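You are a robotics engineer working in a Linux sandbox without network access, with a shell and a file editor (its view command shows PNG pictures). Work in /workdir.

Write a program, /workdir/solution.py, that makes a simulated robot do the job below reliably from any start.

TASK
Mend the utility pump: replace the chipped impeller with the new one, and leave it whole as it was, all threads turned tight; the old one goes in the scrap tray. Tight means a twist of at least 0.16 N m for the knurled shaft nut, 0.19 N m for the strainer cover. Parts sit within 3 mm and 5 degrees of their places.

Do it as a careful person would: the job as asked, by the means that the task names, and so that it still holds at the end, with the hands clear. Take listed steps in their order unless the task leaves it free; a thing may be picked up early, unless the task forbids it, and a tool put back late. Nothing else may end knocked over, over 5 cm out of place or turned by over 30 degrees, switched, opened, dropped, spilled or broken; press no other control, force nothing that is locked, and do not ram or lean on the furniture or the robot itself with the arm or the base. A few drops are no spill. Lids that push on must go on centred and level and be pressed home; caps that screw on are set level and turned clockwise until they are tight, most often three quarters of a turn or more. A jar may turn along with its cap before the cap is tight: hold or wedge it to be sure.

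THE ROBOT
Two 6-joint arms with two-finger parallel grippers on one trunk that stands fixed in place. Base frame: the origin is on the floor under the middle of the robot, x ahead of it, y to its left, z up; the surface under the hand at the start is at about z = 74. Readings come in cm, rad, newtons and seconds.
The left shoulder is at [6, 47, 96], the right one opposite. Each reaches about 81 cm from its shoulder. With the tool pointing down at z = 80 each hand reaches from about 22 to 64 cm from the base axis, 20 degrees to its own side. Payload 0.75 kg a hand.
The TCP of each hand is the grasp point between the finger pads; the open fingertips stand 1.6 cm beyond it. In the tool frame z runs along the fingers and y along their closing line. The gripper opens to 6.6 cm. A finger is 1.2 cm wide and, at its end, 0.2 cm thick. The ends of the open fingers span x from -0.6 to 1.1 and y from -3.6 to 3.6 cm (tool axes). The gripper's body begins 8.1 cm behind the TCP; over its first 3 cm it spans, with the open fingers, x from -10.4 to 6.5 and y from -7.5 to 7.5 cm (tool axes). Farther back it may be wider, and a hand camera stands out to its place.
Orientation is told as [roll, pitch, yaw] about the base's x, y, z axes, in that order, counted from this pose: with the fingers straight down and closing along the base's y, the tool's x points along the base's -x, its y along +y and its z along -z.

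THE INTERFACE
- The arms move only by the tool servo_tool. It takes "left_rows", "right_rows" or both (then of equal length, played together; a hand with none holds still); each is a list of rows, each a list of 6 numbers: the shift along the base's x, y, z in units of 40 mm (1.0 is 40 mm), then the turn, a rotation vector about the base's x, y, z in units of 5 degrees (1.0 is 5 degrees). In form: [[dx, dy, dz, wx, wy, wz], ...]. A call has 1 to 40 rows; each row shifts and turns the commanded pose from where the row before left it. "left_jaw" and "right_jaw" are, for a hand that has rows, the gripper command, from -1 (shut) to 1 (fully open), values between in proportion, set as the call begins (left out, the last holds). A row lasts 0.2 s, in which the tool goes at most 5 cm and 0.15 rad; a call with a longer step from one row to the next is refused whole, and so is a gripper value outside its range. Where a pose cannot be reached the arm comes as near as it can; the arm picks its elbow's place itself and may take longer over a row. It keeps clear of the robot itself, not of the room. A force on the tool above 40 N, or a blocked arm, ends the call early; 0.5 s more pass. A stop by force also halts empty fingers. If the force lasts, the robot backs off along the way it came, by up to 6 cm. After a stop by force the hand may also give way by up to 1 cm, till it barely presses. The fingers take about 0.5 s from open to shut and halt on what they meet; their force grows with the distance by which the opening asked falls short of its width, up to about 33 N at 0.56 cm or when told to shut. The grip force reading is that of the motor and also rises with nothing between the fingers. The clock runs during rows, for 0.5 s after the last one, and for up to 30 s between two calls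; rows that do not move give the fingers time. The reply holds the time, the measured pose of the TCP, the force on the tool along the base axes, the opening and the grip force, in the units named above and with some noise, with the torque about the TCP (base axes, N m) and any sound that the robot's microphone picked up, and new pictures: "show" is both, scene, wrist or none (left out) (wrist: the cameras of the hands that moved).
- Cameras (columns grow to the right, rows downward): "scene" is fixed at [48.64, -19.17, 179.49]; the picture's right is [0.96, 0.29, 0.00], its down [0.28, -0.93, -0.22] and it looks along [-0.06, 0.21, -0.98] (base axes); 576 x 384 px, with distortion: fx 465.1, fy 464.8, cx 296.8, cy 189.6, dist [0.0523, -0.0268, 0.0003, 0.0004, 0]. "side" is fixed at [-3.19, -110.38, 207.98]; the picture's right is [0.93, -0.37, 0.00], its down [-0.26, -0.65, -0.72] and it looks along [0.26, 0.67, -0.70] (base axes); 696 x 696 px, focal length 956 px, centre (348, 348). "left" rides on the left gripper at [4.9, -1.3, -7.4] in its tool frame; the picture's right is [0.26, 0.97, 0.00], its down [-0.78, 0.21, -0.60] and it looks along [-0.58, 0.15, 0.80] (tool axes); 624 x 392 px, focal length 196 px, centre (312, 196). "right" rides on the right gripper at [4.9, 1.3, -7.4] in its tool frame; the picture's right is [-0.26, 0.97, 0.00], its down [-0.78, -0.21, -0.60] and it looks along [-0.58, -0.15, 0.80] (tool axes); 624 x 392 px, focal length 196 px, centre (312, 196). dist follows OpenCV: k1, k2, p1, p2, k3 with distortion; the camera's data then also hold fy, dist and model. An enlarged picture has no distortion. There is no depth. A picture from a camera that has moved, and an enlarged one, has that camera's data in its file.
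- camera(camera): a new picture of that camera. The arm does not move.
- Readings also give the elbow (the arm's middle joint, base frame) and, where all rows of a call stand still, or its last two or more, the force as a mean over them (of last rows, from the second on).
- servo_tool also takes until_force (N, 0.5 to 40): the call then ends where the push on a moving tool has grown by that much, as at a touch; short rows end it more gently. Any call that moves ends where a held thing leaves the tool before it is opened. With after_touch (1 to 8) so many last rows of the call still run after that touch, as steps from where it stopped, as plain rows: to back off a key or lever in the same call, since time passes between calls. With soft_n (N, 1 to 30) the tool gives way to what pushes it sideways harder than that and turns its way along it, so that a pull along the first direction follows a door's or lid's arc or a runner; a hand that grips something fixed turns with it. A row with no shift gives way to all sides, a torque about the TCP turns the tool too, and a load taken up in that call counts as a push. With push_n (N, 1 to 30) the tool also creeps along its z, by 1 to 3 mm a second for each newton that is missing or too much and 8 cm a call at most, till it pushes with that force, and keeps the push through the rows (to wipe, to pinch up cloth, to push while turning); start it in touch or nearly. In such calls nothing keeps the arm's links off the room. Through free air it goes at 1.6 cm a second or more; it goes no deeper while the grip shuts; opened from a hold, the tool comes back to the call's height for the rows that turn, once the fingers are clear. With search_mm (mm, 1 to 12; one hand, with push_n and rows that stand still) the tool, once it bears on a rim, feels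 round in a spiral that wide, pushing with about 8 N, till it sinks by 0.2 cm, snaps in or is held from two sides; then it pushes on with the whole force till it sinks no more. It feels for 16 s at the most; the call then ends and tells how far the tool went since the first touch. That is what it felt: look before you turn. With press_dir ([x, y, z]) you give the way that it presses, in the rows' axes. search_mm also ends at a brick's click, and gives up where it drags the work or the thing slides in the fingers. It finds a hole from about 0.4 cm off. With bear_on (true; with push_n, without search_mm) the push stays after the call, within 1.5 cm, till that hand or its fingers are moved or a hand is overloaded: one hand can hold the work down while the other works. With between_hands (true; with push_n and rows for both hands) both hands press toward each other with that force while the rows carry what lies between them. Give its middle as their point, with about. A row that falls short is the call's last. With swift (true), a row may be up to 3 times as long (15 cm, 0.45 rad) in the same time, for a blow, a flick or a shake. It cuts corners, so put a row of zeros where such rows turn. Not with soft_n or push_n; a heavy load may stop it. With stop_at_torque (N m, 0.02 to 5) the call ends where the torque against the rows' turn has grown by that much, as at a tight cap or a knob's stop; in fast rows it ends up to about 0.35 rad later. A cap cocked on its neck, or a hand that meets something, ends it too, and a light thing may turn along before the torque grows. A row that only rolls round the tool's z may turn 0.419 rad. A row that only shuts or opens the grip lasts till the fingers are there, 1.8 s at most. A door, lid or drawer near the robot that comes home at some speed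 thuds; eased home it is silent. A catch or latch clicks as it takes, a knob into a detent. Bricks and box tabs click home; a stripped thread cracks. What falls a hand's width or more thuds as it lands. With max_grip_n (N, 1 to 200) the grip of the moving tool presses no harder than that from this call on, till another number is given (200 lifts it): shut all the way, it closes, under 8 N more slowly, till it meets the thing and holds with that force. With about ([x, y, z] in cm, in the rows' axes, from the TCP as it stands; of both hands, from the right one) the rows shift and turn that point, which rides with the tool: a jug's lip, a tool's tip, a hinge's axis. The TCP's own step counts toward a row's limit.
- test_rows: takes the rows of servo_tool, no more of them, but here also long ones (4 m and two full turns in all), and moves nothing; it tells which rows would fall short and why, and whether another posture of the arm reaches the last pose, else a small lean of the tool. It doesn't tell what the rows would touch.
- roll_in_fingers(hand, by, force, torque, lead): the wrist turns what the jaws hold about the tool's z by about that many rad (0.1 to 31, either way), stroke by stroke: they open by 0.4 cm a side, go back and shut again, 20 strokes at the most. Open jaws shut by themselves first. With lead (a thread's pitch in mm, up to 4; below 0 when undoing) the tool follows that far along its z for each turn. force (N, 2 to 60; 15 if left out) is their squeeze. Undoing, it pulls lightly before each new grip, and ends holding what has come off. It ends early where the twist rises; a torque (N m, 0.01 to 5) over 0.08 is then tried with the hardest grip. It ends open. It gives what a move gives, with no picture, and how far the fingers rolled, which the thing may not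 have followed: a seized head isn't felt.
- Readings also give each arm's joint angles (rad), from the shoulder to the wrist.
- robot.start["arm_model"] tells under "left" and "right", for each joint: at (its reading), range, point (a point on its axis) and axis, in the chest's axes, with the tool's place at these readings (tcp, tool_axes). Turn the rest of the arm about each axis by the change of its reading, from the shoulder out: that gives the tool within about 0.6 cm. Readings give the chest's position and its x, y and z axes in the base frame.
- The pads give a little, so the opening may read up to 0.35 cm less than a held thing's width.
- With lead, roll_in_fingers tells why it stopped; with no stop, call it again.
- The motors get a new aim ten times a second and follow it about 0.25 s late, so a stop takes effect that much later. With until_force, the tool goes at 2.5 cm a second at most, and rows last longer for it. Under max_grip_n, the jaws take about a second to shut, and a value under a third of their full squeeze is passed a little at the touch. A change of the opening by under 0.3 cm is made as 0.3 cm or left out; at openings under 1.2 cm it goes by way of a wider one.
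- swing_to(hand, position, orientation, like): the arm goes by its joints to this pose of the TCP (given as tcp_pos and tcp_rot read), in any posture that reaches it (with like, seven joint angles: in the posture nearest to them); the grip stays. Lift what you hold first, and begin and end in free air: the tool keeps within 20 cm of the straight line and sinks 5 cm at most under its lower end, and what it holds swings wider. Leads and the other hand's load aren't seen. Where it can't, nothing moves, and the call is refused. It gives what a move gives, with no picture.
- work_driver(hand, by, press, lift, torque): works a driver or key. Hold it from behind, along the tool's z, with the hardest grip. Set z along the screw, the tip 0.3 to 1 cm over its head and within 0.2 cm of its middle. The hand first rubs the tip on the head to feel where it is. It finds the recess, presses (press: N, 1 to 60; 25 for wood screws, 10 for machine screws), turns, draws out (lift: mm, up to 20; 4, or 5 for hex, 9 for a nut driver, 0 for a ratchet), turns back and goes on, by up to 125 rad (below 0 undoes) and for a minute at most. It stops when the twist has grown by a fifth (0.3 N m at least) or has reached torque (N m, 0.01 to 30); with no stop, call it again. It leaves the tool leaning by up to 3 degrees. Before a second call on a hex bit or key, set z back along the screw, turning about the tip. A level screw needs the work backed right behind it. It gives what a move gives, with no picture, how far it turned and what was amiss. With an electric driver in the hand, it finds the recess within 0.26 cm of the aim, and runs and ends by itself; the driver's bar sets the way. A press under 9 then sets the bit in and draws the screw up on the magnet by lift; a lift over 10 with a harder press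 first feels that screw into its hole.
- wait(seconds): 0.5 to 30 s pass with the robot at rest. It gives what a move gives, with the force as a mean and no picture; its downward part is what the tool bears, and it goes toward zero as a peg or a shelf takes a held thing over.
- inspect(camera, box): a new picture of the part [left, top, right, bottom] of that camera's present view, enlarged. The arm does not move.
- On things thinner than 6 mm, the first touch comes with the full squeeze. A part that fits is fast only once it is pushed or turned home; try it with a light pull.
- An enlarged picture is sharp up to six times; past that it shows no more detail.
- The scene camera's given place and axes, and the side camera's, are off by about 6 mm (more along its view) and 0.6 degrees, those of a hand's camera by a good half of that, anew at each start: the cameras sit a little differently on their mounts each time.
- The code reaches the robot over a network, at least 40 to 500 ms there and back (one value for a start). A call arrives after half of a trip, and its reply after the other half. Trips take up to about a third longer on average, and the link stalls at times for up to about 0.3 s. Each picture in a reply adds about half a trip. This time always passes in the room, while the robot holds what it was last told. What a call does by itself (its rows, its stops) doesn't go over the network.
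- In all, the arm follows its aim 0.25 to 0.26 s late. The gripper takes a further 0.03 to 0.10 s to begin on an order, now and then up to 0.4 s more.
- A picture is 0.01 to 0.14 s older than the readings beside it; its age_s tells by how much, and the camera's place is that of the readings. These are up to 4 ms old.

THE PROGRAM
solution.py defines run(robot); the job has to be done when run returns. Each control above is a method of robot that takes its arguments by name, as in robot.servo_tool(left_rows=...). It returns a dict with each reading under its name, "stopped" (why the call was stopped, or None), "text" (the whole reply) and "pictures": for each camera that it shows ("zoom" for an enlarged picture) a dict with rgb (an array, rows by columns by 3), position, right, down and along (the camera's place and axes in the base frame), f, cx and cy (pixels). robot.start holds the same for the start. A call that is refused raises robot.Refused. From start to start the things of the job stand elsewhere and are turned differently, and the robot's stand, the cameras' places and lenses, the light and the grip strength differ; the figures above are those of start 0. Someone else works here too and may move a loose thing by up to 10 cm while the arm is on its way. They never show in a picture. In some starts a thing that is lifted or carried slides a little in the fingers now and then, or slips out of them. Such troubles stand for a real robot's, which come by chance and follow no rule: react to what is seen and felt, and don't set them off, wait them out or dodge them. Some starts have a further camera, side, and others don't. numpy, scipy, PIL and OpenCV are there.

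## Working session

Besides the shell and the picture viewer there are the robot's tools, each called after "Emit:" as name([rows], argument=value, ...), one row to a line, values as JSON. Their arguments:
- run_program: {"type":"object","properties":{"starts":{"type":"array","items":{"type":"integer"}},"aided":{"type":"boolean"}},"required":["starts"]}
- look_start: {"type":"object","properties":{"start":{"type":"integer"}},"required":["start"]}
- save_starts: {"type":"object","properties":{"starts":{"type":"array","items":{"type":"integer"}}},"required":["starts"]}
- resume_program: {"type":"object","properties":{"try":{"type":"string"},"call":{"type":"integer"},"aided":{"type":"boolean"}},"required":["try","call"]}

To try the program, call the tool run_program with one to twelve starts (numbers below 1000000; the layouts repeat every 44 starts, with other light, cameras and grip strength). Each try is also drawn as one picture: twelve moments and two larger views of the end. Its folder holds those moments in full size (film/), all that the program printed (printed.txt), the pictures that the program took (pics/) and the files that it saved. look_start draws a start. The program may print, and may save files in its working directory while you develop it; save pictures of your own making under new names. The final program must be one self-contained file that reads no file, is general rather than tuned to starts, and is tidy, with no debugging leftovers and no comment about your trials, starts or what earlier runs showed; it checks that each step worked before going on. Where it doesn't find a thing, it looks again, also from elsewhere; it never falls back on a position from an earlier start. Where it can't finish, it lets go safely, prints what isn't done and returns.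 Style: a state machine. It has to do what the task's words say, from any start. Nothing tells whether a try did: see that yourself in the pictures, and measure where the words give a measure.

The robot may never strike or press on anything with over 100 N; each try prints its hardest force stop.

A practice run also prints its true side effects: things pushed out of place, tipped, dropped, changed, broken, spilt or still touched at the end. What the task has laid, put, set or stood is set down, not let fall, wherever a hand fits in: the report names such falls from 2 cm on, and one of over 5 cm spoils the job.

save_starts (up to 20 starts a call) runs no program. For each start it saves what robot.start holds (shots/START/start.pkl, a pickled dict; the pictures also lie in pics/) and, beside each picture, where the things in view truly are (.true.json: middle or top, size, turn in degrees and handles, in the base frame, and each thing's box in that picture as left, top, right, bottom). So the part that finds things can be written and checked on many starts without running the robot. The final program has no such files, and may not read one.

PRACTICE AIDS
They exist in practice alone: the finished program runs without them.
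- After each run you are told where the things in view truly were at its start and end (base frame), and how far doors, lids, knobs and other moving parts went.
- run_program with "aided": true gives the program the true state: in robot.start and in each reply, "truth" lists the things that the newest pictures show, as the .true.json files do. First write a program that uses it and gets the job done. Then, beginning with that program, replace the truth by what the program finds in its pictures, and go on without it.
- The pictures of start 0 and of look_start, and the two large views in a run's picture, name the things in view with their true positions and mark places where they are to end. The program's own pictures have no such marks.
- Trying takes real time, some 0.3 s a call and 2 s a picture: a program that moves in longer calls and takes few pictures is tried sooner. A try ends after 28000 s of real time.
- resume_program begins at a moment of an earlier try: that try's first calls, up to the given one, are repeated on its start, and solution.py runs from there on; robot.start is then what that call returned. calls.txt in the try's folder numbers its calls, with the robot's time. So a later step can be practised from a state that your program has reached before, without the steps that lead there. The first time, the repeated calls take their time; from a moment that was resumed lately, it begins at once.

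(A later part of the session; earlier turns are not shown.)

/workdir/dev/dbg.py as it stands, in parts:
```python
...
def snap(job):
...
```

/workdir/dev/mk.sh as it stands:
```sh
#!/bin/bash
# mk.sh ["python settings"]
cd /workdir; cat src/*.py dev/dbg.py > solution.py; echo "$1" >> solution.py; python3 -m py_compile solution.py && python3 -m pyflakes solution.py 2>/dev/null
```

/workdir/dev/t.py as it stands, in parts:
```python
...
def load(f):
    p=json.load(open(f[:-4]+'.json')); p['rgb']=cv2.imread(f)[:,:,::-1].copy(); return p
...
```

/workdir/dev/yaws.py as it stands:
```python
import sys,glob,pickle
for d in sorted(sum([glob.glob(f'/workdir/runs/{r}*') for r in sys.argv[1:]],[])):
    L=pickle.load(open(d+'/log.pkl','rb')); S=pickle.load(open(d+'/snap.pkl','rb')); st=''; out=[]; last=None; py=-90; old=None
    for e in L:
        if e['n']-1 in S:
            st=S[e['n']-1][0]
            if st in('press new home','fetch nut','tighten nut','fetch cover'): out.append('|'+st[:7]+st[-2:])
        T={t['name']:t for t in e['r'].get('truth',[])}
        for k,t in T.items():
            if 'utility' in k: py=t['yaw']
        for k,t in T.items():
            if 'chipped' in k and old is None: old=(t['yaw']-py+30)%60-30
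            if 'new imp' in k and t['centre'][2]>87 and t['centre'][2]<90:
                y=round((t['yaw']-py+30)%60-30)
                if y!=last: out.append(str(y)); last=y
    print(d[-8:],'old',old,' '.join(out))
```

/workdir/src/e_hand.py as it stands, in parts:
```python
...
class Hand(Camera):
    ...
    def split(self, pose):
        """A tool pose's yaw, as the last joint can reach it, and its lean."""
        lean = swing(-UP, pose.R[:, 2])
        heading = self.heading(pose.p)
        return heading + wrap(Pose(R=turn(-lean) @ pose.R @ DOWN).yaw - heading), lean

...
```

```bash
cd /workdir
sh dev/mk.sh "DROP={'chipped impeller':1,'new impeller':1,'shaft nut':2,'strainer cover':2}"
```

```text
(no output)
```

Emit:
run_program(starts=[101,102,103,104,105,106,107,99,144,132], aided=true)

```text
start 101: the program ran to its end; ended at 1126 s after 692 calls; force stops 0; side effects: none; picture: runs/041_start101/film.png
truly, at the start (base frame, cm): new impeller middle [31.0, -7.5, 76.9], turned -90.0 degrees; strainer cover middle [38.5, 5.0, 90.3], turned -90.0 degrees; scrap tray inside top [52.9, -44.0, 74.4], turned -118.0 degrees; utility pump middle [40.0, 5.0, 83.0], turned -90.0 degrees; pump repair board middle [36.5, 5.0, 75.5], turned -90.0 degrees; scrap tray middle [52.9, -44.0, 75.3], turned -118.0 degrees
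truly, at the end (base frame, cm): new impeller middle [38.4, 5.1, 88.9], turned -94.0 degrees; strainer cover middle [38.4, 5.1, 90.3], turned 6.0 degrees; chipped impeller middle [52.9, -43.9, 75.1], turned 125.0 degrees; scrap tray inside top [52.9, -44.0, 74.4], turned -118.0 degrees; scrap tray middle [52.9, -44.0, 75.3], turned -118.0 degrees
pass old on: the chipped impeller has left the fingers.
fetch new: the new impeller has left the fingers.
fetch nut: the shaft nut has left the fingers.
fetch cover: the strainer cover has left the fingers.
[690 t1121 r1464] withdraw
The new impeller is in, nut and cover are tight, and the old impeller lies in the scrap tray.

start 102: the program ran to its end; ended at 939 s after 592 calls; force stops 0; side effects: none; picture: runs/041_start102/film.png
truly, at the start (base frame, cm): new impeller middle [31.0, -7.5, 76.9], turned -90.0 degrees; strainer cover middle [38.5, 5.0, 90.3], turned -90.0 degrees; scrap tray inside top [48.0, -36.0, 74.4], turned -128.0 degrees; utility pump middle [40.0, 5.0, 83.0], turned -90.0 degrees; pump repair board middle [36.5, 5.0, 75.5], turned -90.0 degrees; scrap tray middle [48.0, -36.0, 75.3], turned -128.0 degrees; leaflet middle [68.3, 5.9, 87.3], turned -87.0 degrees
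truly, at the end (base frame, cm): new impeller middle [38.3, 5.2, 88.9], turned -90.0 degrees; strainer cover middle [38.3, 5.2, 90.3], turned 7.0 degrees; chipped impeller middle [48.0, -36.1, 75.1], turned 134.0 degrees; scrap tray inside top [47.8, -36.0, 74.4], turned -129.0 degrees; scrap tray middle [47.8, -36.0, 75.3], turned -129.0 degrees
pull old: the chipped impeller has left the fingers.
fetch new: the new impeller has left the fingers.
fetch nut: the shaft nut has left the fingers.
fetch cover: the strainer cover has left the fingers.
[590 t934 r1283] withdraw
The new impeller is in, nut and cover are tight, and the old impeller lies in the scrap tray.

start 103: the program ran to its end; ended at 1230 s after 658 calls; force stops 0; side effects: none; picture: runs/041_start103/film.png
truly, at the start (base frame, cm): new impeller middle [36.0, -2.5, 76.9], turned -90.0 degrees; strainer cover middle [43.5, 10.0, 90.3], turned -90.0 degrees; scrap tray inside top [57.8, -32.3, 74.4], turned -66.0 degrees; utility pump middle [45.0, 10.0, 83.0], turned -90.0 degrees; pump repair board middle [41.5, 10.0, 75.5], turned -90.0 degrees
truly, at the end (base frame, cm): new impeller middle [43.4, 10.1, 88.9], turned -31.0 degrees; strainer cover middle [43.3, 10.1, 90.3], turned -88.0 degrees; chipped impeller middle [58.1, -32.4, 75.1], turned 136.0 degrees; scrap tray inside top [57.8, -32.3, 74.4], turned -66.0 degrees; scrap tray middle [57.8, -32.3, 75.3], turned -66.0 degrees
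pull old: the chipped impeller has left the fingers.
pass old on: the chipped impeller isn't where it was.
pass old on: the chipped impeller isn't where it was.
fetch new: the new impeller has left the fingers.
fetch nut: the shaft nut has left the fingers.
fetch cover: the strainer cover has left the fingers.
[656 t1224 r1525] withdraw
The new impeller is in, nut and cover are tight, and the old impeller lies in the scrap tray.

start 104: the program ran to its end; ended at 1217 s after 646 calls; force stops 0; side effects: none; picture: runs/041_start104/film.png
truly, at the start (base frame, cm): new impeller middle [36.0, 2.5, 76.9], turned -90.0 degrees; strainer cover middle [43.5, 15.0, 90.3], turned -90.0 degrees; scrap tray inside top [64.9, -31.3, 74.4], turned -96.0 degrees; utility pump middle [45.0, 15.0, 83.0], turned -90.0 degrees; pump repair board middle [41.5, 15.0, 75.5], turned -90.0 degrees
truly, at the end (base frame, cm): new impeller middle [43.4, 15.1, 88.9], turned -32.0 degrees; strainer cover middle [43.4, 15.1, 90.3], turned 2.0 degrees; chipped impeller middle [64.8, -31.2, 75.1], turned -50.0 degrees; scrap tray inside top [64.5, -31.4, 74.4], turned -96.0 degrees; utility pump middle [44.9, 15.0, 83.0], turned -91.0 degrees
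pull old: the chipped impeller has left the fingers.
scrap old: the scrap tray isn't where it was.
check tray: the chipped impeller hasn't got to the tray.
scrap old: the scrap tray isn't where it was.
check tray: the chipped impeller hasn't got to the tray.
fetch new: the new impeller has left the fingers.
fetch nut: the shaft nut has left the fingers.
fetch cover: the strainer cover has left the fingers.
[644 t1212 r1403] withdraw
The new impeller is in, nut and cover are tight, and the old impeller lies in the scrap tray.

start 105: the program ran to its end; ended at 997 s after 605 calls; force stops 0; side effects: pump impeller worn was dropped, not set down; picture: runs/041_start105/film.png
truly, at the start (base frame, cm): new impeller middle [36.0, 2.5, 76.9], turned -90.0 degrees; strainer cover middle [43.5, 15.0, 90.3], turned -90.0 degrees; scrap tray inside top [66.0, -32.1, 74.4], turned -86.0 degrees; utility pump middle [45.0, 15.0, 83.0], turned -90.0 degrees; pump repair board middle [41.5, 15.0, 75.5], turned -90.0 degrees
truly, at the end (base frame, cm): new impeller middle [36.0, 2.5, 76.9], turned -90.0 degrees; knurled shaft nut middle [33.4, 27.0, 76.0], turned -151.0 degrees; strainer cover middle [39.3, 36.4, 78.5], turned 44.0 degrees; chipped impeller middle [21.0, 11.8, 74.7], turned 9.0 degrees; scrap tray inside top [66.0, -32.1, 74.4], turned -86.0 degrees; utility pump middle [44.9, 15.1, 83.0], turned -90.0 degrees; pump repair board middle [41.5, 15.0, 75.5], turned -90.0 degrees
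unscrew cover: the strainer cover isn't to be seen on the pump.
unscrew cover: the strainer cover isn't to be seen on the pump.
pass old on: the chipped impeller has left the fingers.
fetch old: the fingers didn't get the chipped impeller.
fetch old: the fingers didn't get the chipped impeller.
fetch old: the fingers didn't get the chipped impeller.
fetch old: the fingers didn't get the chipped impeller.
fetch old: the fingers didn't get the chipped impeller.
fetch old: the fingers didn't get the chipped impeller.
Not done: fetch old, scrap old, check tray, fetch new, slip new on, press new home, fetch nut, start nut, tighten nut, fetch cover, start cover, tighten cover.

start 106: the program ran to its end; ended at 965 s after 616 calls; force stops 0; side effects: none; picture: runs/041_start106/film.png
truly, at the start (base frame, cm): new impeller middle [41.0, 2.5, 76.9], turned -90.0 degrees; strainer cover middle [48.5, 15.0, 90.3], turned -90.0 degrees; scrap tray inside top [55.1, -33.8, 74.4], turned -106.0 degrees; utility pump middle [50.0, 15.0, 83.0], turned -90.0 degrees; pump repair board middle [46.5, 15.0, 75.5], turned -90.0 degrees
truly, at the end (base frame, cm): new impeller middle [48.3, 15.1, 88.9], turned -31.0 degrees; strainer cover middle [48.4, 15.1, 90.3], turned 8.0 degrees; chipped impeller middle [55.5, -33.3, 75.1], turned -43.0 degrees; scrap tray inside top [55.0, -33.8, 74.4], turned -105.0 degrees; scrap tray middle [55.0, -33.8, 75.3], turned -105.0 degrees; utility pump middle [49.9, 15.1, 83.0], turned -90.0 degrees
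unscrew cover: the strainer cover isn't to be seen on the pump.
pull old: the chipped impeller has left the fingers.
fetch new: the new impeller has left the fingers.
fetch nut: the shaft nut has left the fingers.
fetch cover: the strainer cover has left the fingers.
[614 t960 r1226] withdraw
The new impeller is in, nut and cover are tight, and the old impeller lies in the scrap tray.

start 107: the program ran to its end; ended at 984 s after 574 calls; force stops 0; side effects: none; picture: runs/041_start107/film.png
truly, at the start (base frame, cm): new impeller middle [31.0, -7.5, 76.9], turned -90.0 degrees; strainer cover middle [38.5, 5.0, 90.3], turned -90.0 degrees; scrap tray inside top [46.1, -32.5, 74.4], turned -111.0 degrees; utility pump middle [40.0, 5.0, 83.0], turned -90.0 degrees; pump repair board middle [36.5, 5.0, 75.5], turned -90.0 degrees; leaflet middle [68.2, -4.6, 87.3], turned -85.0 degrees
truly, at the end (base frame, cm): new impeller middle [38.4, 5.1, 88.9], turned -31.0 degrees; strainer cover middle [38.4, 5.2, 90.3], turned 9.0 degrees; chipped impeller middle [45.8, -32.1, 75.1], turned 141.0 degrees; scrap tray inside top [45.8, -32.2, 74.4], turned -111.0 degrees; scrap tray middle [45.8, -32.2, 75.3], turned -111.0 degrees
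pass old on: the chipped impeller has left the fingers.
fetch new: the new impeller has left the fingers.
fetch nut: the shaft nut has left the fingers.
fetch cover: the strainer cover has left the fingers.
fetch cover: the strainer cover has left the fingers.
[572 t979 r1237] withdraw
The new impeller is in, nut and cover are tight, and the old impeller lies in the scrap tray.

start 99: the program ran to its end; ended at 879 s after 568 calls; force stops 0; side effects: none; picture: runs/041_start99/film.png
truly, at the start (base frame, cm): new impeller middle [41.0, 2.5, 76.9], turned -90.0 degrees; strainer cover middle [48.5, 15.0, 90.3], turned -90.0 degrees; scrap tray inside top [66.1, -24.7, 74.4], turned -95.0 degrees; utility pump middle [50.0, 15.0, 83.0], turned -90.0 degrees; pump repair board middle [46.5, 15.0, 75.5], turned -90.0 degrees
truly, at the end (base frame, cm): new impeller middle [48.4, 15.1, 88.9], turned -30.0 degrees; strainer cover middle [48.4, 15.1, 90.3], turned 6.0 degrees; chipped impeller middle [66.2, -24.8, 75.1], turned 143.0 degrees; scrap tray inside top [65.6, -24.8, 74.4], turned -95.0 degrees; utility pump middle [49.9, 15.1, 83.0], turned -90.0 degrees
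pass old on: the chipped impeller has left the fingers.
fetch new: the new impeller has left the fingers.
fetch nut: the shaft nut has left the fingers.
fetch cover: the strainer cover has left the fingers.
[566 t874 r1189] withdraw
The new impeller is in, nut and cover are tight, and the old impeller lies in the scrap tray.

start 144: the program ran to its end; ended at 1108 s after 612 calls; force stops 0; side effects: none; picture: runs/041_start144/film.png
truly, at the start (base frame, cm): new impeller middle [31.0, -12.5, 76.9], turned -90.0 degrees; strainer cover middle [38.5, 0.0, 90.3], turned -90.0 degrees; scrap tray inside top [63.1, -35.4, 74.4], turned -113.0 degrees; utility pump middle [40.0, 0.0, 83.0], turned -90.0 degrees; pump repair board middle [36.5, 0.0, 75.5], turned -90.0 degrees
truly, at the end (base frame, cm): new impeller middle [38.3, -0.1, 88.9], turned -32.0 degrees; strainer cover middle [38.4, -0.2, 90.3], turned -143.0 degrees; chipped impeller middle [63.5, -35.0, 75.1], turned -48.0 degrees; scrap tray inside top [63.1, -35.4, 74.4], turned -113.0 degrees
pass old on: the chipped impeller has left the fingers.
fetch new: the new impeller has left the fingers.
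fetch nut: the shaft nut has left the fingers.
fetch cover: the strainer cover has left the fingers.
start cover: the strainer cover binds on its thread.
[610 t1100 r1324] withdraw
The new impeller is in, nut and cover are tight, and the old impeller lies in the scrap tray.

start 132: the program ran to its end; ended at 1261 s after 664 calls; force stops 0; side effects: pump impeller worn was dropped, not set down; picture: runs/041_start132/film.png
truly, at the start (base frame, cm): new impeller middle [31.0, -2.5, 76.9], turned -90.0 degrees; strainer cover middle [38.5, 10.0, 90.3], turned -90.0 degrees; scrap tray inside top [63.9, -21.5, 74.4], turned -91.0 degrees; utility pump middle [40.0, 10.0, 83.0], turned -90.0 degrees; pump repair board middle [36.5, 10.0, 75.5], turned -90.0 degrees; leaflet middle [65.4, 8.5, 87.3], turned -80.0 degrees
truly, at the end (base frame, cm): new impeller middle [31.0, -2.5, 76.9], turned -90.0 degrees; knurled shaft nut middle [28.5, 22.2, 76.0], turned 107.0 degrees; strainer cover middle [34.7, 30.2, 78.5], turned 40.0 degrees; chipped impeller middle [26.9, 3.7, 76.1], turned -67.0 degrees; scrap tray inside top [63.9, -21.5, 74.4], turned -91.0 degrees; utility pump middle [39.9, 10.1, 83.0], turned -90.0 degrees
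pass old on: the chipped impeller has left the fingers.
pass old on: the chipped impeller is nowhere to be seen.
pass old on: the chipped impeller is nowhere to be seen.
pass old on: the chipped impeller is nowhere to be seen.
pass old on: the chipped impeller is nowhere to be seen.
pass old on: the chipped impeller is nowhere to be seen.
Not done: pass old on, fetch old, scrap old, check tray, fetch new, slip new on, press new home, fetch nut, start nut, tighten nut, fetch cover, start cover, tighten cover.
```

```bash
cd /workdir && python3 dev/yaws.py 041; F='s/\[[0-9 ]{12,}\]//; s/\[0\.0.*\]$//'; for s in 105 106; do echo == $s; grep -m1 -B8 -A12 "SETBACK" runs/041_start$s/trace.txt | sed -E "$F" | cut -c1-190; done
```

```text
start101 old 0.0 0 |press nme -1 0 |fetch nut |fetch nut -1 |tightenut -3 -4 |fetch cer |fetch cer
start102 old 0.0 -1 |press nme 1 0 |fetch nut |fetch nut |tightenut |fetch cer |fetch cer
start103 old 0.0 1 0 |press nme -1 -2 0 |fetch nut |fetch nut |tightenut -1 |fetch cer |fetch cer
start104 old 0.0 0 -1 |press nme -5 -3 -1 0 |fetch nut |fetch nut |tightenut -1 |fetch cer |fetch cer
start105 old 0.0 
start106 old 0.0 0 -1 |press nme -4 -5 -4 -2 0 |fetch nut |fetch nut |tightenut -1 |fetch cer |fetch cer
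start107 old 0.0 0 |press nme -1 |fetch nut |fetch nut |tightenut |fetch cer |fetch cer |fetch cer
start132 old 0.0 
start144 old 0.0 0 |press nme |fetch nut |fetch nut |tightenut -1 -2 |fetch cer |fetch cer |fetch cer
_start99 old 0.0 0 |press nme |fetch nut |fetch nut |tightenut |fetch cer |fetch cer
== 105
15 t22     fit_thing new impeller [36.21  2.99 74.3 ] y-0 t0.5  sh0.80 | [36.0, 2.5, 76.9] [76.2, 77.5] y-90.0 t0
19 t22     fit_thing scrap tray [ 66.96 -32.12  70.79] y5 t1.0 [18 18  8 18] sh0.78 | [66.0, -32.1, 74.4] None y-86.0 tNone
19 t22 STATE unscrew cover real 29
20 t33    go [1]  l [43.71 15.74 97.69] y-196 [1.8 1.5] F[-11.  10.  -4.] Mz0.08 w5.81 
21 t34    go [1]  l [43.87 15.57 95.51] y-196 [1.3 1. ] F[2. 0. 3.] Mz0.03 w5.81 
22 t34     fit_board [13 32 18 47] d[-0.15 -1.09 -0.36] [-1.4 -0.3  0.1] err[0.3 0.2 0.1]
24 t38    level [2]  l [44.   16.   95.04] y-197 [0.4 0.3] F[10. -9.  3.] Mz0.06 w5.78 
25 t38     fit_thing strainer cover [43.42 15.35 86.93] y-8 t0.6 [21 12] sh0.23 | [43.5, 15.0, 90.3] [87.2, 93.4] y-90.0 t0
25 t38 SETBACK the strainer cover isn't to be seen on the pump
25 t38 STATE unscrew cover real 41
26 t40    go [1]  l [43.65 15.78 95.1 ] y-197 [1.9 1.6] F[-9.  9. -2.] Mz-0.13 w5.81 
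27 t40     fit_board [ 1 32 17 45] d[-0.05 -0.03 -0.02] [ 0.  -0.1 -0.1] err[0.3 0.2 0.1]
29 t43    level [2]  l [43.92 15.55 94.28] y-197 [0.2 0. ] F[ 12. -10.   0.] Mz-0.08 w5.81 
30 t43     fit_thing strainer cover [43.63 15.22 86.27] y-0 t0.5 [18 12] sh0.21 | [43.5, 15.0, 90.3] [87.2, 93.4] y-90.0 t0
30 t43 SETBACK the strainer cover isn't to be seen on the pump
30 t43 STATE unscrew cover real 50
31 t46    go [1]  l [43.65 15.78 95.15] y-197 [1.8 1.5] F[-10.  10.  -3.] Mz-0.05 w5.81 
32 t46     fit_board [ 0 32 17 45] d[-0.01  0.07  0.  ] [0.1 0.1 0. ] err[0.3 0.2 0.2]
34 t50    level [2]  l [43.76 15.53 94.29] y-197 [0.4 0.2] F[ 11. -10.   1.] Mz-0.01 w5.81 
35 t50     fit_thing strainer cover [43.27 15.19 87.26] y0 t0.3 [95 21] sh0.94 | [43.5, 15.0, 90.3] [87.2, 93.4] y-90.0 t0
35 t50     fit_pump [43.34 15.19 87.3 ] y-0 t0.0 [35 15] sh0.81 
== 106
13 t19     fit_thing strainer cover [48.61 15.89 89.51] y0 t0.8 [140  35] sh0.99 | [48.5, 15.0, 90.3] [87.2, 93.4] y-90.0 t0
15 t19     fit_thing new impeller [41.48  3.26 77.06] y-0 t1.0  sh0.79 | [41.0, 2.5, 76.9] [76.2, 77.5] y-90.0 t0
19 t19     fit_thing scrap tray [ 55.92 -33.36  74.74] y-15 t0.6 [18 18 15 18] sh0.86 | [55.1, -33.8, 74.4] None y-106.0 tNone
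19 t19 STATE unscrew cover real 25
20 t27    go [1]  l [48.55 16.5  98.92] y-192 [0.3 2.2] F[-14.  10.  -5.] Mz0.11 w5.8 
21 t27     fit_board [ 0 31 26 49] d[-0.18 -0.2  -0.17] [ 0.3 -0.1 -0.1] err[0.4 0.2 0.2]
23 t29    level [2]  l [48.97 16.57 98.02] y-193 [0.  0.4] F[ 15. -13.   3.] Mz0.06 w5.8 
24 t29     fit_thing strainer cover [48.78 16.27 87.78] y-7 t0.2 [26  9] sh0.22 | [48.5, 15.0, 90.3] [87.2, 93.4] y-90.0 t0
24 t29 SETBACK the strainer cover isn't to be seen on the pump
24 t29 STATE unscrew cover real 33
25 t31    go [1]  l [48.6  16.34 98.86] y-193 [0.5 2. ] F[-14.  11.  -4.] Mz-0.11 w5.8 
26 t31     fit_board [ 0 31 29 48] d[ 0.02 -0.01 -0.01] [ 0.3 -0.  -0.1] err[0.4 0.2 0.2]
28 t33    level [2]  l [48.71 16.24 97.91] y-193 [0.2 0.2] F[10. -8.  1.] Mz0.05 w5.8 
29 t33     fit_thing strainer cover [49.01 16.48 87.27] y0 t0.1 [126  24] sh0.92 | [48.5, 15.0, 90.3] [87.2, 93.4] y-90.0 t0
29 t33     fit_pump [49.07 16.47 87.35] y0 t0.0 [38 15] sh0.96 
30 t33     fit_thing strainer cover [49.01 16.49 87.26] y0 t0.1 [126  25] sh0.93 | [48.5, 15.0, 90.3] [87.2, 93.4] y-90.0 t0
30 t33     fit_pump [49.07 16.48 87.34] y0 t0.0 [38 15] sh0.87 
30 t33    level [0]  l [48.71 16.24 97.91] y-193 [0.2 0.2] F[10. -8.  1.] Mz0.05 w5.8 
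36 t43    settle [6] True l [48.95 16.57 93.43] y-193 [-0.1 -0.1] F[10. -9.  1.] Mz0.09 w5.8 
37 t44    grab [1] True l [48.91 16.61 93.43] y-193 [-0.  -0.2] F[ 13. -10.   3.] Mz0.05 w4.06 | [48.5, 15.0, 90.3] [87.2, 93.4] y-90.0 t0
38 t49    roll [1]  l [48.73 16.78 93.8 ] y120 [0.6 0.6] F[-12.   9.  -8.] Mz-0.2 w4.06 | [48.3, 15.1, 90.7] [87.5, 93.8] y-136.0 t1
```

```bash
cd /workdir && F='s/\[0\.0.*\]$//'; for s in 104; do echo == $s; awk '/STATE scrap old/{f=1} /STATE fetch new/{f=0} f' runs/041_start$s/trace.txt | grep -v "level\|  go " | sed -E "$F" | cut -c1-190; done; echo == 103; awk '/TEST DROP chipped/{f=1} /STATE fetch old/{f=0} f' runs/041_start103/trace.txt | grep -v "level\|  go " | sed -E 's/chipped impeller//' | cut -c1-170
```

```text
== 104
239 t458 STATE scrap old real 545
245 t469     fit_thing scrap tray [ 66.2  -32.23  74.15] y-6 t0.6 [ 0  8 11 11] sh0.77 | [64.9, -31.3, 74.4] None y-96.0 tNone
248 t474     fit_thing scrap tray [ 65.8  -32.13  73.87] y-7 t1.9 [ 1 11  0  6] sh0.62 | [64.9, -31.3, 74.4] None y-96.0 tNone
248 t474 SETBACK the scrap tray isn't where it was
248 t474 STATE check tray real 564
248 t474 SETBACK the chipped impeller hasn't got to the tray
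248 t474 STATE fetch old real 564
249 t474     fit_thing chipped impeller [ 66.07 -31.7   81.06] y-18 t1.6 [ 5  1 11  4 14 10 40 22 28] sh0.69 | [65.3, -30.9, 81.7] [80.9, 82.4] y-49.0 t2
249 t474    _well_held [0] True  
249 t474 STATE scrap old real 569
256 t487     fit_thing scrap tray [ 66.15 -32.26  74.15] y-6 t0.4 [ 0  9 11 11] sh0.78 | [64.9, -31.3, 74.4] None y-96.0 tNone
259 t492     fit_thing scrap tray [ 65.8  -32.13  73.87] y-7 t1.9 [ 1 11  0  6] sh0.64 | [64.9, -31.3, 74.4] None y-96.0 tNone
259 t492 SETBACK the scrap tray isn't where it was
259 t492 STATE check tray real 589
259 t492 SETBACK the chipped impeller hasn't got to the tray
259 t492 STATE fetch old real 589
260 t492     fit_thing chipped impeller [ 66.25 -31.94  80.76] y-19 t1.1 [ 5  1 12  1 13 10 32 27 30] sh0.67 | [65.4, -31.1, 81.4] [80.6, 82.2] y-49.0 t2
260 t492    _well_held [0] True  
260 t492 STATE scrap old real 591
266 t504     fit_thing scrap tray [ 66.16 -32.26  74.2 ] y-6 t0.5 [ 0  9 11 11] sh0.78 | [64.9, -31.3, 74.4] None y-96.0 tNone
269 t509     fit_thing scrap tray [ 65.63 -32.2   74.04] y-6 t0.2 [ 1 12  0 15] sh0.93 | [64.9, -31.3, 74.4] None y-96.0 tNone
271 t511     fit_thing chipped impeller [ 65.93 -32.28  78.37] y-18 t2.2 [ 1  3 13  6 14 10 31 23 30] sh0.66 | [65.0, -31.4, 79.1] [78.4, 79.9] y-49.0 t2
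284 t531    lower [12] -0.15 r [ 66.19 -32.06  76.35] y13 [  3.  -13.5] F[-4. -2.  7.] Mz0.1 w5.46 | [65.2, -31.1, 75.1] [74.4, 75.8] y-50.0 t0
285 t534    let_go [1]  r [ 65.21 -32.34  78.38] y13 [  2.  -10.7] F[ 0. -1. -6.] Mz-0.04 w6.59 
285 t534 STATE check tray real 638
288 t537     fit_thing scrap tray [ 65.44 -32.21  73.94] y-5 t0.8 [17 18 20 18] sh0.91 | [64.5, -31.4, 74.4] None y-96.0 tNone
289 t537     fit_thing chipped impeller [ 65.69 -32.03  74.22] y-19 t0.9 [ 9  1 14  5 14 14 49 27 29] sh0.79 | [64.8, -31.2, 75.1] [74.4, 75.7] y-50.0 t0
== 103
160 t305 TEST DROP 
162 t308 SETBACK the  has left the fingers
162 t308 STATE pass old on real 381
164 t310     fit_board [35 20  3 39] d[-0.01  0.46  0.04] [ 0.2  0.2 -1.6] err[0.3 0.4 0.1]
166 t310     fit_thing  [42.33  9.53 88.65] y-3 t1.7 [ 5  7 14 14  0  2 19 24 30] sh0.56 | [43.4, 10.0, 89.7] [88.5, 90.9] y-92.0 t11
172 t325     fit_thing  [42.95  9.61 89.35] y-10 t0.8 [ 3  4  4  5  4  3 24 13 13] sh0.37 | [43.4, 10.0, 89.7] [88.5, 90.9] y-92.0 t11
172 t325 SETBACK the  isn't where it was
172 t325 STATE pass old on real 397
176 t331     fit_board [20 30 23  0] d[ 1.02 -0.24  0.6 ] [-0.1 -0.8 -1.2] err[0.4 0.4 0.2]
178 t331     fit_thing  [42.26  9.85 88.41] y-6 t0.6 [ 3  4  5  3  5  3 23 13  6] sh0.32 | [43.4, 10.0, 89.7] [88.5, 90.9] y-92.0 t11
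179 t331     fit_thing  [42.29 10.04 88.13] y-7 t0.8 [ 3  6  3  2  4  3 27 13  4] sh0.32 | [43.4, 10.0, 89.7] [88.5, 90.9] y-92.0 t11
181 t331     fit_thing  [46.41 23.64 75.12] y13 t0.6 [ 4  4  3  4  4  0 11  9 15] sh0.26 | [43.4, 10.0, 89.7] [88.5, 90.9] y-92.0 t11
182 t331     fit_thing  [42.1  20.26 77.6 ] y17 t0.7 [ 6  2  4  0  2  7 10  4 16] sh0.25 | [43.4, 10.0, 89.7] [88.5, 90.9] y-92.0 t11
183 t331     fit_thing  [46.7   9.35 74.12] y-5 t0.8 [ 1  6  0  0  5  7 12 12 12] sh0.27 | [43.4, 10.0, 89.7] [88.5, 90.9] y-92.0 t11
184 t331     fit_thing  [47.88  7.72 74.82] y15 t0.8 [0 4 4 8 3 1 8 8 4] sh0.21 | [43.4, 10.0, 89.7] [88.5, 90.9] y-92.0 t11
185 t331     fit_thing  [42.53 21.47 77.89] y14 t0.6 [ 4  4  4  5  4  4 12 10  9] sh0.27 | [43.4, 10.0, 89.7] [88.5, 90.9] y-92.0 t11
187 t331     fit_tilted  [42.16  9.8  88.03] y-5 t17.7 [ 3 12  4  1 11  7 28  6  6] sh0.38 | [43.4, 10.0, 89.7] [88.5, 90.9] y-92.0 t11
188 t331     fit_tilted  [38.86 15.76 87.28] y-23 t31.6 [ 8 10  5  7  6  4 17 11 19] sh0.43 | [43.4, 10.0, 89.7] [88.5, 90.9] y-92.0 t11
189 t331     fit_tilted  [41.83  9.54 88.17] y-1 t14.8 [ 4 12  2  2 14  3 18 13 17] sh0.42 | [43.4, 10.0, 89.7] [88.5, 90.9] y-92.0 t11
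191 t331     fit_tilted  [41.43 19.48 77.07] y19 t16.2 [ 1  0  4  1  4  4 21 11 10] sh0.27 | [43.4, 10.0, 89.7] [88.5, 90.9] y-92.0 t11
192 t331     fit_tilted  [46.7  22.11 74.33] y-20 t32.0 [ 3  2  4  5  6  0 19  8 11] sh0.28 | [43.4, 10.0, 89.7] [88.5, 90.9] y-92.0 t11
193 t331     fit_tilted  [45.28  8.37 72.69] y-26 t15.0 [ 5  7  2  4  8  3 13  8  7] sh0.32 | [43.4, 10.0, 89.7] [88.5, 90.9] y-92.0 t11
194 t331     fit_tilted  [47.48  6.46 76.37] y13 t15.7 [ 0  4  4 10  9  0  8  6  1] sh0.22 | [43.4, 10.0, 89.7] [88.5, 90.9] y-92.0 t11
195 t331     fit_tilted  [43.35 20.32 73.45] y12 t32.0 [ 2  2  7  5  0  6 19  9 19] sh0.34 | [43.4, 10.0, 89.7] [88.5, 90.9] y-92.0 t11
196 t331     fit_tilted  [34.02 11.13 77.85] y14 t37.4 [3 6 0 0 0 0 6 5 0] sh0.10 | [43.4, 10.0, 89.7] [88.5, 90.9] y-92.0 t11
198 t426     fit_board [20 30 16  0] d[-0.34 -0.31  0.09] [-0.5  0.4  0.9] err[0.5 0.4 0.2]
200 t426     fit_thing  [42.23  9.62 89.02] y-2 t2.4 [14  1 13 13  0 14  7 24 28] sh0.56 | [43.4, 10.0, 89.7] [88.5, 90.9] y-92.0 t11
204 t437     fit_thing  [41.94  9.71 88.86] y-1 t0.8 [ 9  5  2 14  1  0 14 11 14] sh0.34 | [43.4, 10.0, 89.7] [88.5, 90.9] y-92.0 t11
204 t437 SETBACK the  isn't where it was
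204 t437 STATE pass old on real 628
206 t440     fit_board [33 17  0  8] d[-0.47 -0.1  -0.37] [-0.5  0.7  0.6] err[0.5 0.7 0.4]
208 t440     fit_thing  [42.32  9.7  88.8 ] y-9 t0.8 [ 3 11  6  2 14  0 15  8 12] sh0.35 | [43.4, 10.0, 89.7] [88.5, 90.9] y-92.0 t11
209 t440     fit_thing  [50.69  5.2  88.15] y-23 t0.7 [ 3 10  1  2  4  2 15  8  6] sh0.25 | [43.4, 10.0, 89.7] [88.5, 90.9] y-92.0 t11
210 t440     fit_thing  [36.84 13.75 88.88] y-11 t0.4 [4 1 0 0 0 2 7 3 6] sh0.12 | [43.4, 10.0, 89.7] [88.5, 90.9] y-92.0 t11
212 t440     fit_thing  [50.6  13.79 76.25] y21 t1.6 [ 5  1  3  2  5  5 29  6  7] sh0.31 | [43.4, 10.0, 89.7] [88.5, 90.9] y-92.0 t11
213 t440     fit_thing  [55.65 13.4  73.88] y9 t0.5 [ 0  3  4  3  0  5 22  6 16] sh0.29 | [43.4, 10.0, 89.7] [88.5, 90.9] y-92.0 t11
214 t440     fit_thing  [55.6  19.25 73.55] y11 t1.3 [ 8  3  3  3  5  1 17  7 10] sh0.28 | [43.4, 10.0, 89.7] [88.5, 90.9] y-92.0 t11
215 t440     fit_thing  [56.69 14.86 72.49] y-6 t1.4 [ 2  4  4  3  6 14  9  9  8] sh0.29 | [43.4, 10.0, 89.7] [88.5, 90.9] y-92.0 t11
216 t440     fit_thing  [44.59  3.54 77.69] y23 t0.3 [0 2 7 1 0 0 4 2 3] sh0.10 | [43.4, 10.0, 89.7] [88.5, 90.9] y-92.0 t11
218 t440     fit_tilted  [42.39 10.05 88.78] y-2 t10.3 [ 4 14  3 14 14  1 38 27 27] sh0.70 | [43.4, 10.0, 89.7] [88.5, 90.9] y-92.0 t11
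222 t470     fit_thing  [42.68  9.95 89.28] y-3 t12.3 [ 3 11  2 13 14  1 36 29 28] sh0.67 | [43.4, 10.0, 89.7] [88.5, 90.9] y-92.0 t11
230 t482    settle [7] True r [42.47  9.29 93.26] y87 [42.3 -4.7] F[-12. -14.  -2.] Mz-0.02 w6.61 
231 t482     fit_thing  [42.69  9.86 89.21] y-4 t12.3 [ 2 12  4 13 14  1 41 25 29] sh0.69 | [43.4, 10.0, 89.7] [88.5, 90.9] y-92.0 t11
235 t488    settle [4] True r [42.6   9.11 91.42] y87 [42.7 -4.8] F[4. 6. 4.] Mz0.0 w6.61 
236 t490    grab [1] True r [42.6   9.12 91.4 ] y87 [42.7 -4.9] F[7. 9. 4.] Mz0.2 w5.46 | [43.4, 10.0, 89.7] [88.5, 90.9] y-92.0 t11
239 t494     fit_thing  [42.8   9.83 93.76] y-4 t9.2 [ 1 10  6 13 14  2 32 24 30] sh0.66 | [43.6, 9.9, 94.3] [93.2, 95.3] y-92.0 t8
239 t494    free_spot [0] ([ 44.43 -12.35  75.4 ], -0.85)  
243 t501     fit_board [12  9  0 13] d[0.98 0.01 0.07] [ 0.1 -0.8 -1.1] err[0.5 0.9 0.4]
245 t503     fit_thing  [ 44.12 -12.46  79.67] y-47 t1.8 [ 1 10  2 12 14  4 18 29 30] sh0.60 | [45.0, -12.0, 80.3] [79.4, 81.2] y-135.0 t3
245 t503     fit_thing  [ 44.18 -12.41  79.62] y-40 t12.9 [ 3  7  4  8 11  3 21  6 12] sh0.37 | [45.0, -12.0, 80.3] [79.4, 81.2] y-135.0 t3
245 t503     fit_thing  [ 44.84 -11.92  79.24] y-49 t11.0 [ 3  7  0  7 10  3 28 10  2] sh0.34 | [45.0, -12.0, 80.3] [79.4, 81.2] y-135.0 t3
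245 t503     fit_thing  [ 44.16 -12.99  80.13] y-30 t25.5 [ 2  7  8  5 14  2 14 11 18] sh0.43 | [45.0, -12.0, 80.3] [79.4, 81.2] y-135.0 t3
245 t503     fit_thing  [ 45.38 -11.95  79.41] y-50 t24.5 [ 4  3  1  7  7 14 19  8  7] sh0.37 | [45.0, -12.0, 80.3] [79.4, 81.2] y-135.0 t3
255 t525    lower [9] 0.14 r [ 44.6  -12.19  77.76] y42 [ 21.8 -25.6] F[-4. -4.  5.] Mz-0.03 w5.46 | [45.7, -11.5, 76.1] [75.4, 76.9] y-137.0 t1
256 t528    let_go [1]  r [ 44.1  -12.52  80.79] y42 [ 20.8 -24. ] F[ 0. -1. -7.] Mz0.05 w6.58 
```

```bash
cd /workdir && cat > dev/slides.py <<'E'
import sys,glob,pickle,re,numpy as np
# per carry: the in-hand pose as the program measured it, from picture to picture
from scipy.spatial.transform import Rotation as Ro
from collections import Counter
N=Counter()
for d in sorted(sum([glob.glob(f'/workdir/runs/{r}*') for r in sys.argv[1:]],[])):
    L=pickle.load(open(d+'/log.pkl','rb')); S=pickle.load(open(d+'/snap.pkl','rb')); st=''; last=None; out=[]
    for e in L:
        if e['n']-1 in S: st=S[e['n']-1][0]
        if e['name']=='servo_tool' and any(k.endswith('_jaw') for k in e['k']) or 'push_n' in e['k']: last=None
        if e.get('load'):
            F=[f for f in e.get('fits',[]) if f[0]==e['load']]
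            if not F: continue
            f=max(F,key=lambda f:f[3]); p,R=e['tool']; g=R.T@(f[1]-p); a=R.T@f[2][:,2]; g0=R.T@(f[4]-p) if len(F)==1 else R.T@(F[0][4]-p); a0=R.T@F[0][5][:,2]
            N[e['load']]+=1
            dd=g-g0; ang=np.degrees(np.arccos(np.clip(a@a0,-1,1)))
            if abs(dd[2])>0.33 or np.hypot(*dd[:2])>0.4 or ang>6: out.append(f"{e['n']}:{st[:9]}:{e['load'].split()[0][:4]} {dd.round(1)} {ang:.0f}deg")
    if out: print(d[-12:],' | '.join(out)[:330])
print(N)
E
python3 dev/slides.py 031 032 039 041
```

```text
/031_start11 56:park cove:stra [ 0.3  0.3 -0.2] 5deg
/032_start18 349:start nut:shaf [-0.1  0.   0.7] 7deg
039_start100 59:park cove:stra [ 0.5  0.1 -0. ] 5deg | 286:slip new :new [ 0.2 -0.  -0.4] 2deg
041_start104 191:pass old :chip [-0.2  0.   0.1] 8deg
041_start106 193:pass old :chip [-0.3  0.1  0.2] 11deg
Counter({'new impeller': 306, 'shaft nut': 217, 'strainer cover': 207, 'chipped impeller': 150})
```

```bash
cd /workdir && for s in 105 132; do awk '/TEST DROP chipped/{f=1} f' runs/041_start$s/trace.txt | grep -v "level\|  go " | sed -E 's/chipped impeller//' | cut -c1-170 | head -$((s==105?24:8)); done; grep -n -B3 -A3 "has left" runs/041_start107/trace.txt | tail -9 | cut -c1-170
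```

```text
171 t335 TEST DROP 
172 t336   SOUND heard: thud
173 t338 SETBACK the  has left the fingers
173 t338 STATE pass old on real 445
175 t340     fit_board [38 21 13 32] d[-0.04 -0.    0.01] [-0.1 -0.   0.7] err[0.3 0.4 0.1]
177 t340     fit_thing  [41.99 12.98 89.31] y23 t0.9 [ 5  5  3  9  0  2 22  8 12] sh0.32 | [21.0, 11.8, 74.7] [74.0, 75.3] y9.0 t0
178 t340     fit_thing  [44.37 15.   90.54] y22 t1.5 [ 2  1  5  8  5  5 16  8  3] sh0.26 | [21.0, 11.8, 74.7] [74.0, 75.3] y9.0 t0
180 t340     fit_thing  [35.62  2.58 76.18] y0 t0.3 [14 14 14 14 14 14 49 29 30] sh0.94 | [21.0, 11.8, 74.7] [74.0, 75.3] y9.0 t0
181 t340     fit_thing  [57.01 14.02 72.46] y26 t0.7 [ 2  7  4  8  0  1 18  8 14] sh0.30 | [21.0, 11.8, 74.7] [74.0, 75.3] y9.0 t0
182 t340     fit_thing  [45.26 14.66 73.55] y27 t0.5 [ 1  4  4  4  8  6 20  6 14] sh0.33 | [21.0, 11.8, 74.7] [74.0, 75.3] y9.0 t0
183 t340     fit_thing  [36.22 15.32 79.49] y9 t0.9 [ 3  5  0  0  0  4 14  6  4] sh0.21 | [21.0, 11.8, 74.7] [74.0, 75.3] y9.0 t0
185 t340     fit_tilted  [42.49 12.33 89.6 ] y10 t15.0 [ 7  5  8  4  2  1 21 10  7] sh0.32 | [21.0, 11.8, 74.7] [74.0, 75.3] y9.0 t0
186 t340     fit_tilted  [38.54 12.74 88.68] y6 t16.4 [ 7 10  8  0  0  4 15 15 22] sh0.40 | [21.0, 11.8, 74.7] [74.0, 75.3] y9.0 t0
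188 t340     fit_tilted  [35.45  2.55 76.25] y-0 t0.2 [14 14 14 14 14 14 53 29 30] sh0.96 | [21.0, 11.8, 74.7] [74.0, 75.3] y9.0 t0
189 t340     fit_tilted  [56.06 14.59 71.51] y-22 t35.9 [ 3  5 11  3  8  0 15 15 11] sh0.35 | [21.0, 11.8, 74.7] [74.0, 75.3] y9.0 t0
190 t340     fit_tilted  [44.71 14.18 72.82] y-27 t31.4 [ 2  4  3  2  7  2 22 14 17] sh0.36 | [21.0, 11.8, 74.7] [74.0, 75.3] y9.0 t0
191 t340     fit_tilted  [37.23 20.58 76.01] y25 t28.9 [8 0 0 0 4 6 9 4 3] sh0.18 | [21.0, 11.8, 74.7] [74.0, 75.3] y9.0 t0
193 t398     fit_board [35 26 28  0] d[-0.16 -0.05  0.13] [ 0.2  0.2 -0.3] err[0.3 0.5 0.1]
195 t398     fit_thing  [44.94 13.75 91.21] y-6 t0.7 [ 3  1  6  7  3  2 16 10 11] sh0.29 | [21.0, 11.8, 74.7] [74.0, 75.3] y9.0 t0
197 t398     fit_thing  [44.3  18.05 71.42] y22 t0.7 [ 0  1  0  3  3  0  7 13 16] sh0.21 | [21.0, 11.8, 74.7] [74.0, 75.3] y9.0 t0
198 t398     fit_thing  [43.92 14.05 75.69] y-7 t0.5 [ 3  6  2  5  1  4 17  9 11] sh0.28 | [21.0, 11.8, 74.7] [74.0, 75.3] y9.0 t0
199 t398     fit_thing  [49.08  7.96 77.78] y12 t0.2 [1 0 2 0 0 0 7 0 0] sh0.05 | [21.0, 11.8, 74.7] [74.0, 75.3] y9.0 t0
200 t398     fit_thing  [37.86  9.93 76.12] y-2 t0.2 [2 1 9 0 0 0 3 5 2] sh0.14 | [21.0, 11.8, 74.7] [74.0, 75.3] y9.0 t0
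202 t398     fit_tilted  [43.09 13.71 86.65] y-14 t31.9 [11  5  9  5  2  4 14 13  9] sh0.35 | [21.0, 11.8, 74.7] [74.0, 75.3] y9.0 t0
163 t309 TEST DROP 
165 t312 SETBACK the  has left the fingers
165 t312 STATE pass old on real 393
167 t314     fit_board [37 24 12 38] d[-0.05  0.05 -0.12] [0.1 0.  0.8] err[0.3 0.4 0.1]
169 t314     fit_thing  [43.25 11.47 86.31] y18 t1.3 [ 5  7  1  1  0  5 20  6  4] sh0.24 | [26.9, 3.7, 76.1] [75.4, 76.7] y-67.0 t180
170 t314     fit_thing  [39.18  9.54 86.68] y2 t0.3 [3 9 5 2 8 3 7 9 7] sh0.26 | [26.9, 3.7, 76.1] [75.4, 76.7] y-67.0 t180
172 t314     fit_thing  [31.21 -1.71 76.17] y0 t0.1 [14 14 14 14 14 14 49 28 30] sh0.94 | [26.9, 3.7, 76.1] [75.4, 76.7] y-67.0 t180
173 t314     fit_thing  [51.51  9.86 71.82] y26 t0.4 [ 4  6  3  7  0  1 14 11 15] sh0.30 | [26.9, 3.7, 76.1] [75.4, 76.7] y-67.0 t180
413-472 t824     fit_board [30 22 11  0] d[ 0.05 -0.08 -0.07] [-0.  -0.   0.3] err[0.3 0.6 0.2]
--
426-488 t842    settle [2] True l [39.19 18.68 81.8 ] y-40 [-1.  -0.4] F[ 1. -2.  3.] Mz0.09 w5.78 
427-489 t843    grab [1] True l [39.21 18.73 81.76] y-40 [-0.8 -0.5] F[ 3. -4.  7.] Mz0.18 w4.06 | [38.9, 19.4, 78.5] [75.4, 81.5] y37.0 t0
428-490 t845   STOP stopped in row 5 (left hand): the held thing left the tool; the commanded pose is now the measured one
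429:490 t845 SETBACK the strainer cover has left the fingers
430-490 t845 STATE re-lay cover real 1074
431-491 t846    go [1]  l [38.16 19.68 84.98] y-40 [1.3 1.9] F[-2.  1. -5.] Mz0.04 w6.58 
432-492 t848    go [1]  l [39.67 18.77 88.96] y-40 [0.8 1.3] F[-2.  0. -6.] Mz0.15 w6.58 
```

```bash
cd /workdir && awk '/STATE fetch old/{f++} f==1' runs/041_start105/trace.txt | sed -E 's/chipped impeller//; s/\[[0-9 ]{12,}\]//' | cut -c1-170 | head -26; awk '/STATE start cover/{f++} f==1' runs/041_start144/trace.txt | sed -E 's/strainer cover//' | cut -c1-190 | tail -16;  awk '/STATE start nut/{f=1} /STATE fetch cover/{f=0} f' runs/041_start101/trace.txt | grep -c .
```

```text
216 t455 STATE fetch old real 688
217 t460    go [1]  r [19.57  6.58 85.89] y69 [26.7 -9.6] F[ 4. 11. -3.] Mz0.04 w6.6 
218 t460     fit_board [22 26 27  0] d[ 0.24  0.03 -0.1 ] [-0.2  0.1 -0.3] err[0.2 0.3 0.4]
220 t460     fit_thing  [20.75 11.72 73.74] y-20 t0.6  sh0.53 | [21.0, 11.8, 74.7] [74.0, 75.3] y9.0 t0
221 t464    go [1]  r [20.46 11.04 85.63] y69 [27.3 -9.7] F[ -4. -12.   0.] Mz-0.07 w6.6 
222 t466    go [1]  r [21.1  11.72 84.06] y69 [ 29.1 -10.1] F[2. 0. 9.] Mz0.09 w6.57 
223 t467    go [1]  r [21.1  11.73 84.02] y69 [ 29.2 -10.3] F[2. 3. 8.] Mz0.12 w6.57 
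224 t468    level [1]  r [21.25 11.6  83.89] y68 [ 28.6 -10.6] F[-1. -8.  6.] Mz-0.05 w6.6 
225 t468     fit_thing  [20.79 11.67 73.82] y-20 t0.8  sh0.72 | [21.0, 11.8, 74.7] [74.0, 75.3] y9.0 t0
225 t468    level [0]  r [21.25 11.6  83.89] y68 [ 28.6 -10.6] F[-1. -8.  6.] Mz-0.05 w6.6 
245 t490    settle [20] False r [21.25 11.61 83.85] y68 [ 28.3 -10.7] F[ 1. -3.  8.] Mz0.06 w6.57 
246 t490     fit_thing  [20.79 11.67 73.82] y-20 t0.8  sh0.70 | [21.0, 11.8, 74.7] [74.0, 75.3] y9.0 t0
246 t490    level [0]  r [21.25 11.61 83.85] y68 [ 28.3 -10.7] F[ 1. -3.  8.] Mz0.06 w6.57 
266 t512    settle [20] False r [21.3  11.63 83.81] y68 [ 28.3 -10.7] F[ 0. -3.  7.] Mz0.07 w6.57 
267 t515    let_go [1]  r [20.73 10.79 85.77] y69 [ 24.9 -10. ] F[ 0. -0. -6.] Mz-0.04 w6.6 
267 t515 SETBACK the fingers didn't get the 
267 t515 STATE pass old on real 732
268 t517    go [1]  r [18.93  6.32 85.06] y69 [27.2 -9.6] F[ 4. 11. -3.] Mz0.01 w6.6 
269 t518    go [1]  r [18.82  5.93 85.55] y69 [26.5 -9.3] F[ 1.  3. -6.] Mz-0.04 w6.6 
270 t518     fit_board [23 27 22  0] d[ 0.04  0.24 -0.01] [ 0.1 -0.1 -0. ] err[0.2 0.3 0.4]
272 t518     fit_thing  [35.84  2.27 74.84] y0 t0.9  sh0.37 | [21.0, 11.8, 74.7] [74.0, 75.3] y9.0 t0
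273 t518     fit_thing  [20.71 11.42 73.65] y-20 t0.6  sh0.36 | [21.0, 11.8, 74.7] [74.0, 75.3] y9.0 t0
275 t518     fit_tilted  [35.94  2.18 74.62] y0 t0.2  sh0.36 | [21.0, 11.8, 74.7] [74.0, 75.3] y9.0 t0
276 t518     fit_tilted  [20.74 11.27 73.39] y-20 t0.4  sh0.37 | [21.0, 11.8, 74.7] [74.0, 75.3] y9.0 t0
277 t518     fit_tilted  [33.55 27.47 75.77] y22 t15.9  sh0.35 | [21.0, 11.8, 74.7] [74.0, 75.3] y9.0 t0
278 t545    go [1]  r [18.47 12.59 88.16] y167 [ 8.6 -1.3] F[ -5. -21.  -1.] Mz-0.09 w6.6 
530 t951    lower [2] 0.74 r [38.16 -0.9  95.23] y212 [ 2.2 -2.5] F[14. 21.  2.] Mz-0.07 w4.17 | [38.2, -0.4, 92.1] [88.6, 95.5] y178.0 t4
531 t951     fit_thing  [38.37 -0.63 88.95] y178 t3.7 [71 23] sh0.94 | [38.2, -0.4, 92.1] [88.6, 95.5] y178.0 t4
531 t951     fit_pump [38.52 -0.56 87.21] y0 t0.0 [35 12] sh0.85 [0.01 0.01 0.04]
533 t955    lower [2] 0.26 r [38.18 -0.89 94.75] y212 [ 2.4 -2.5] F[13. 18.  1.] Mz-0.08 w4.17 | [38.2, -0.3, 91.6] [88.1, 95.1] y178.0 t4
540 t964    lower [7] 0.23 r [38.1  -1.   94.32] y212 [ 2.9 -3.1] F[ -8. -11.  -3.] Mz-0.09 w4.17 | [38.2, -0.4, 91.1] [87.6, 94.7] y179.0 t4
541 t964     fit_thing  [38.37 -0.66 88.04] y179 t4.4 [72 22] sh0.93 | [38.2, -0.4, 91.2] [87.6, 94.7] y179.0 t4
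541 t964     fit_pump [38.5  -0.58 87.2 ] y0 t0.1 [37 13] sh0.89 [0.01 0.01 0.04]
541 t964    _offer [22] [-0.14 -0.09  0.84] y179 t4.4  
542 t969   STOP stopped in row 8 (right hand): the torque grew by the amount asked; the commanded pose is now the measured one
542 t969    roll [1] stopped in row 8 (right hand): the torque grew by the amount asked; the commanded pose is now the measured one r [38.15 -1.01 94.21] y140 [ 4.9 -2.1] F[-6. -7. -2.] Mz-0
543 t971    roll [1]  r [38.04 -1.08 94.42] y213 [ 4.9 -0.3] F[-11. -16.  -4.] Mz-0.11 w4.17 | [38.0, -0.4, 91.3] [87.7, 94.8] y179.0 t6
544 t973    comes_away [1] True r [38.05 -1.09 95.48] y213 [ 4.9 -0.3] F[-11. -16.  -4.] Mz-0.07 w4.17 | [38.0, -0.5, 92.3] [88.8, 95.9] y179.0 t6
546 t977 SETBACK the  binds on its thread
546 t977 STATE fetch cover real 1163
547 t977     fit_thing  [38.43 -0.05 93.26] y179 t8.2 [70 24] sh0.93 | [38.2, -0.1, 96.4] [92.5, 100.2] y179.0 t8
547 t977    _well_held [0] True  
126
```

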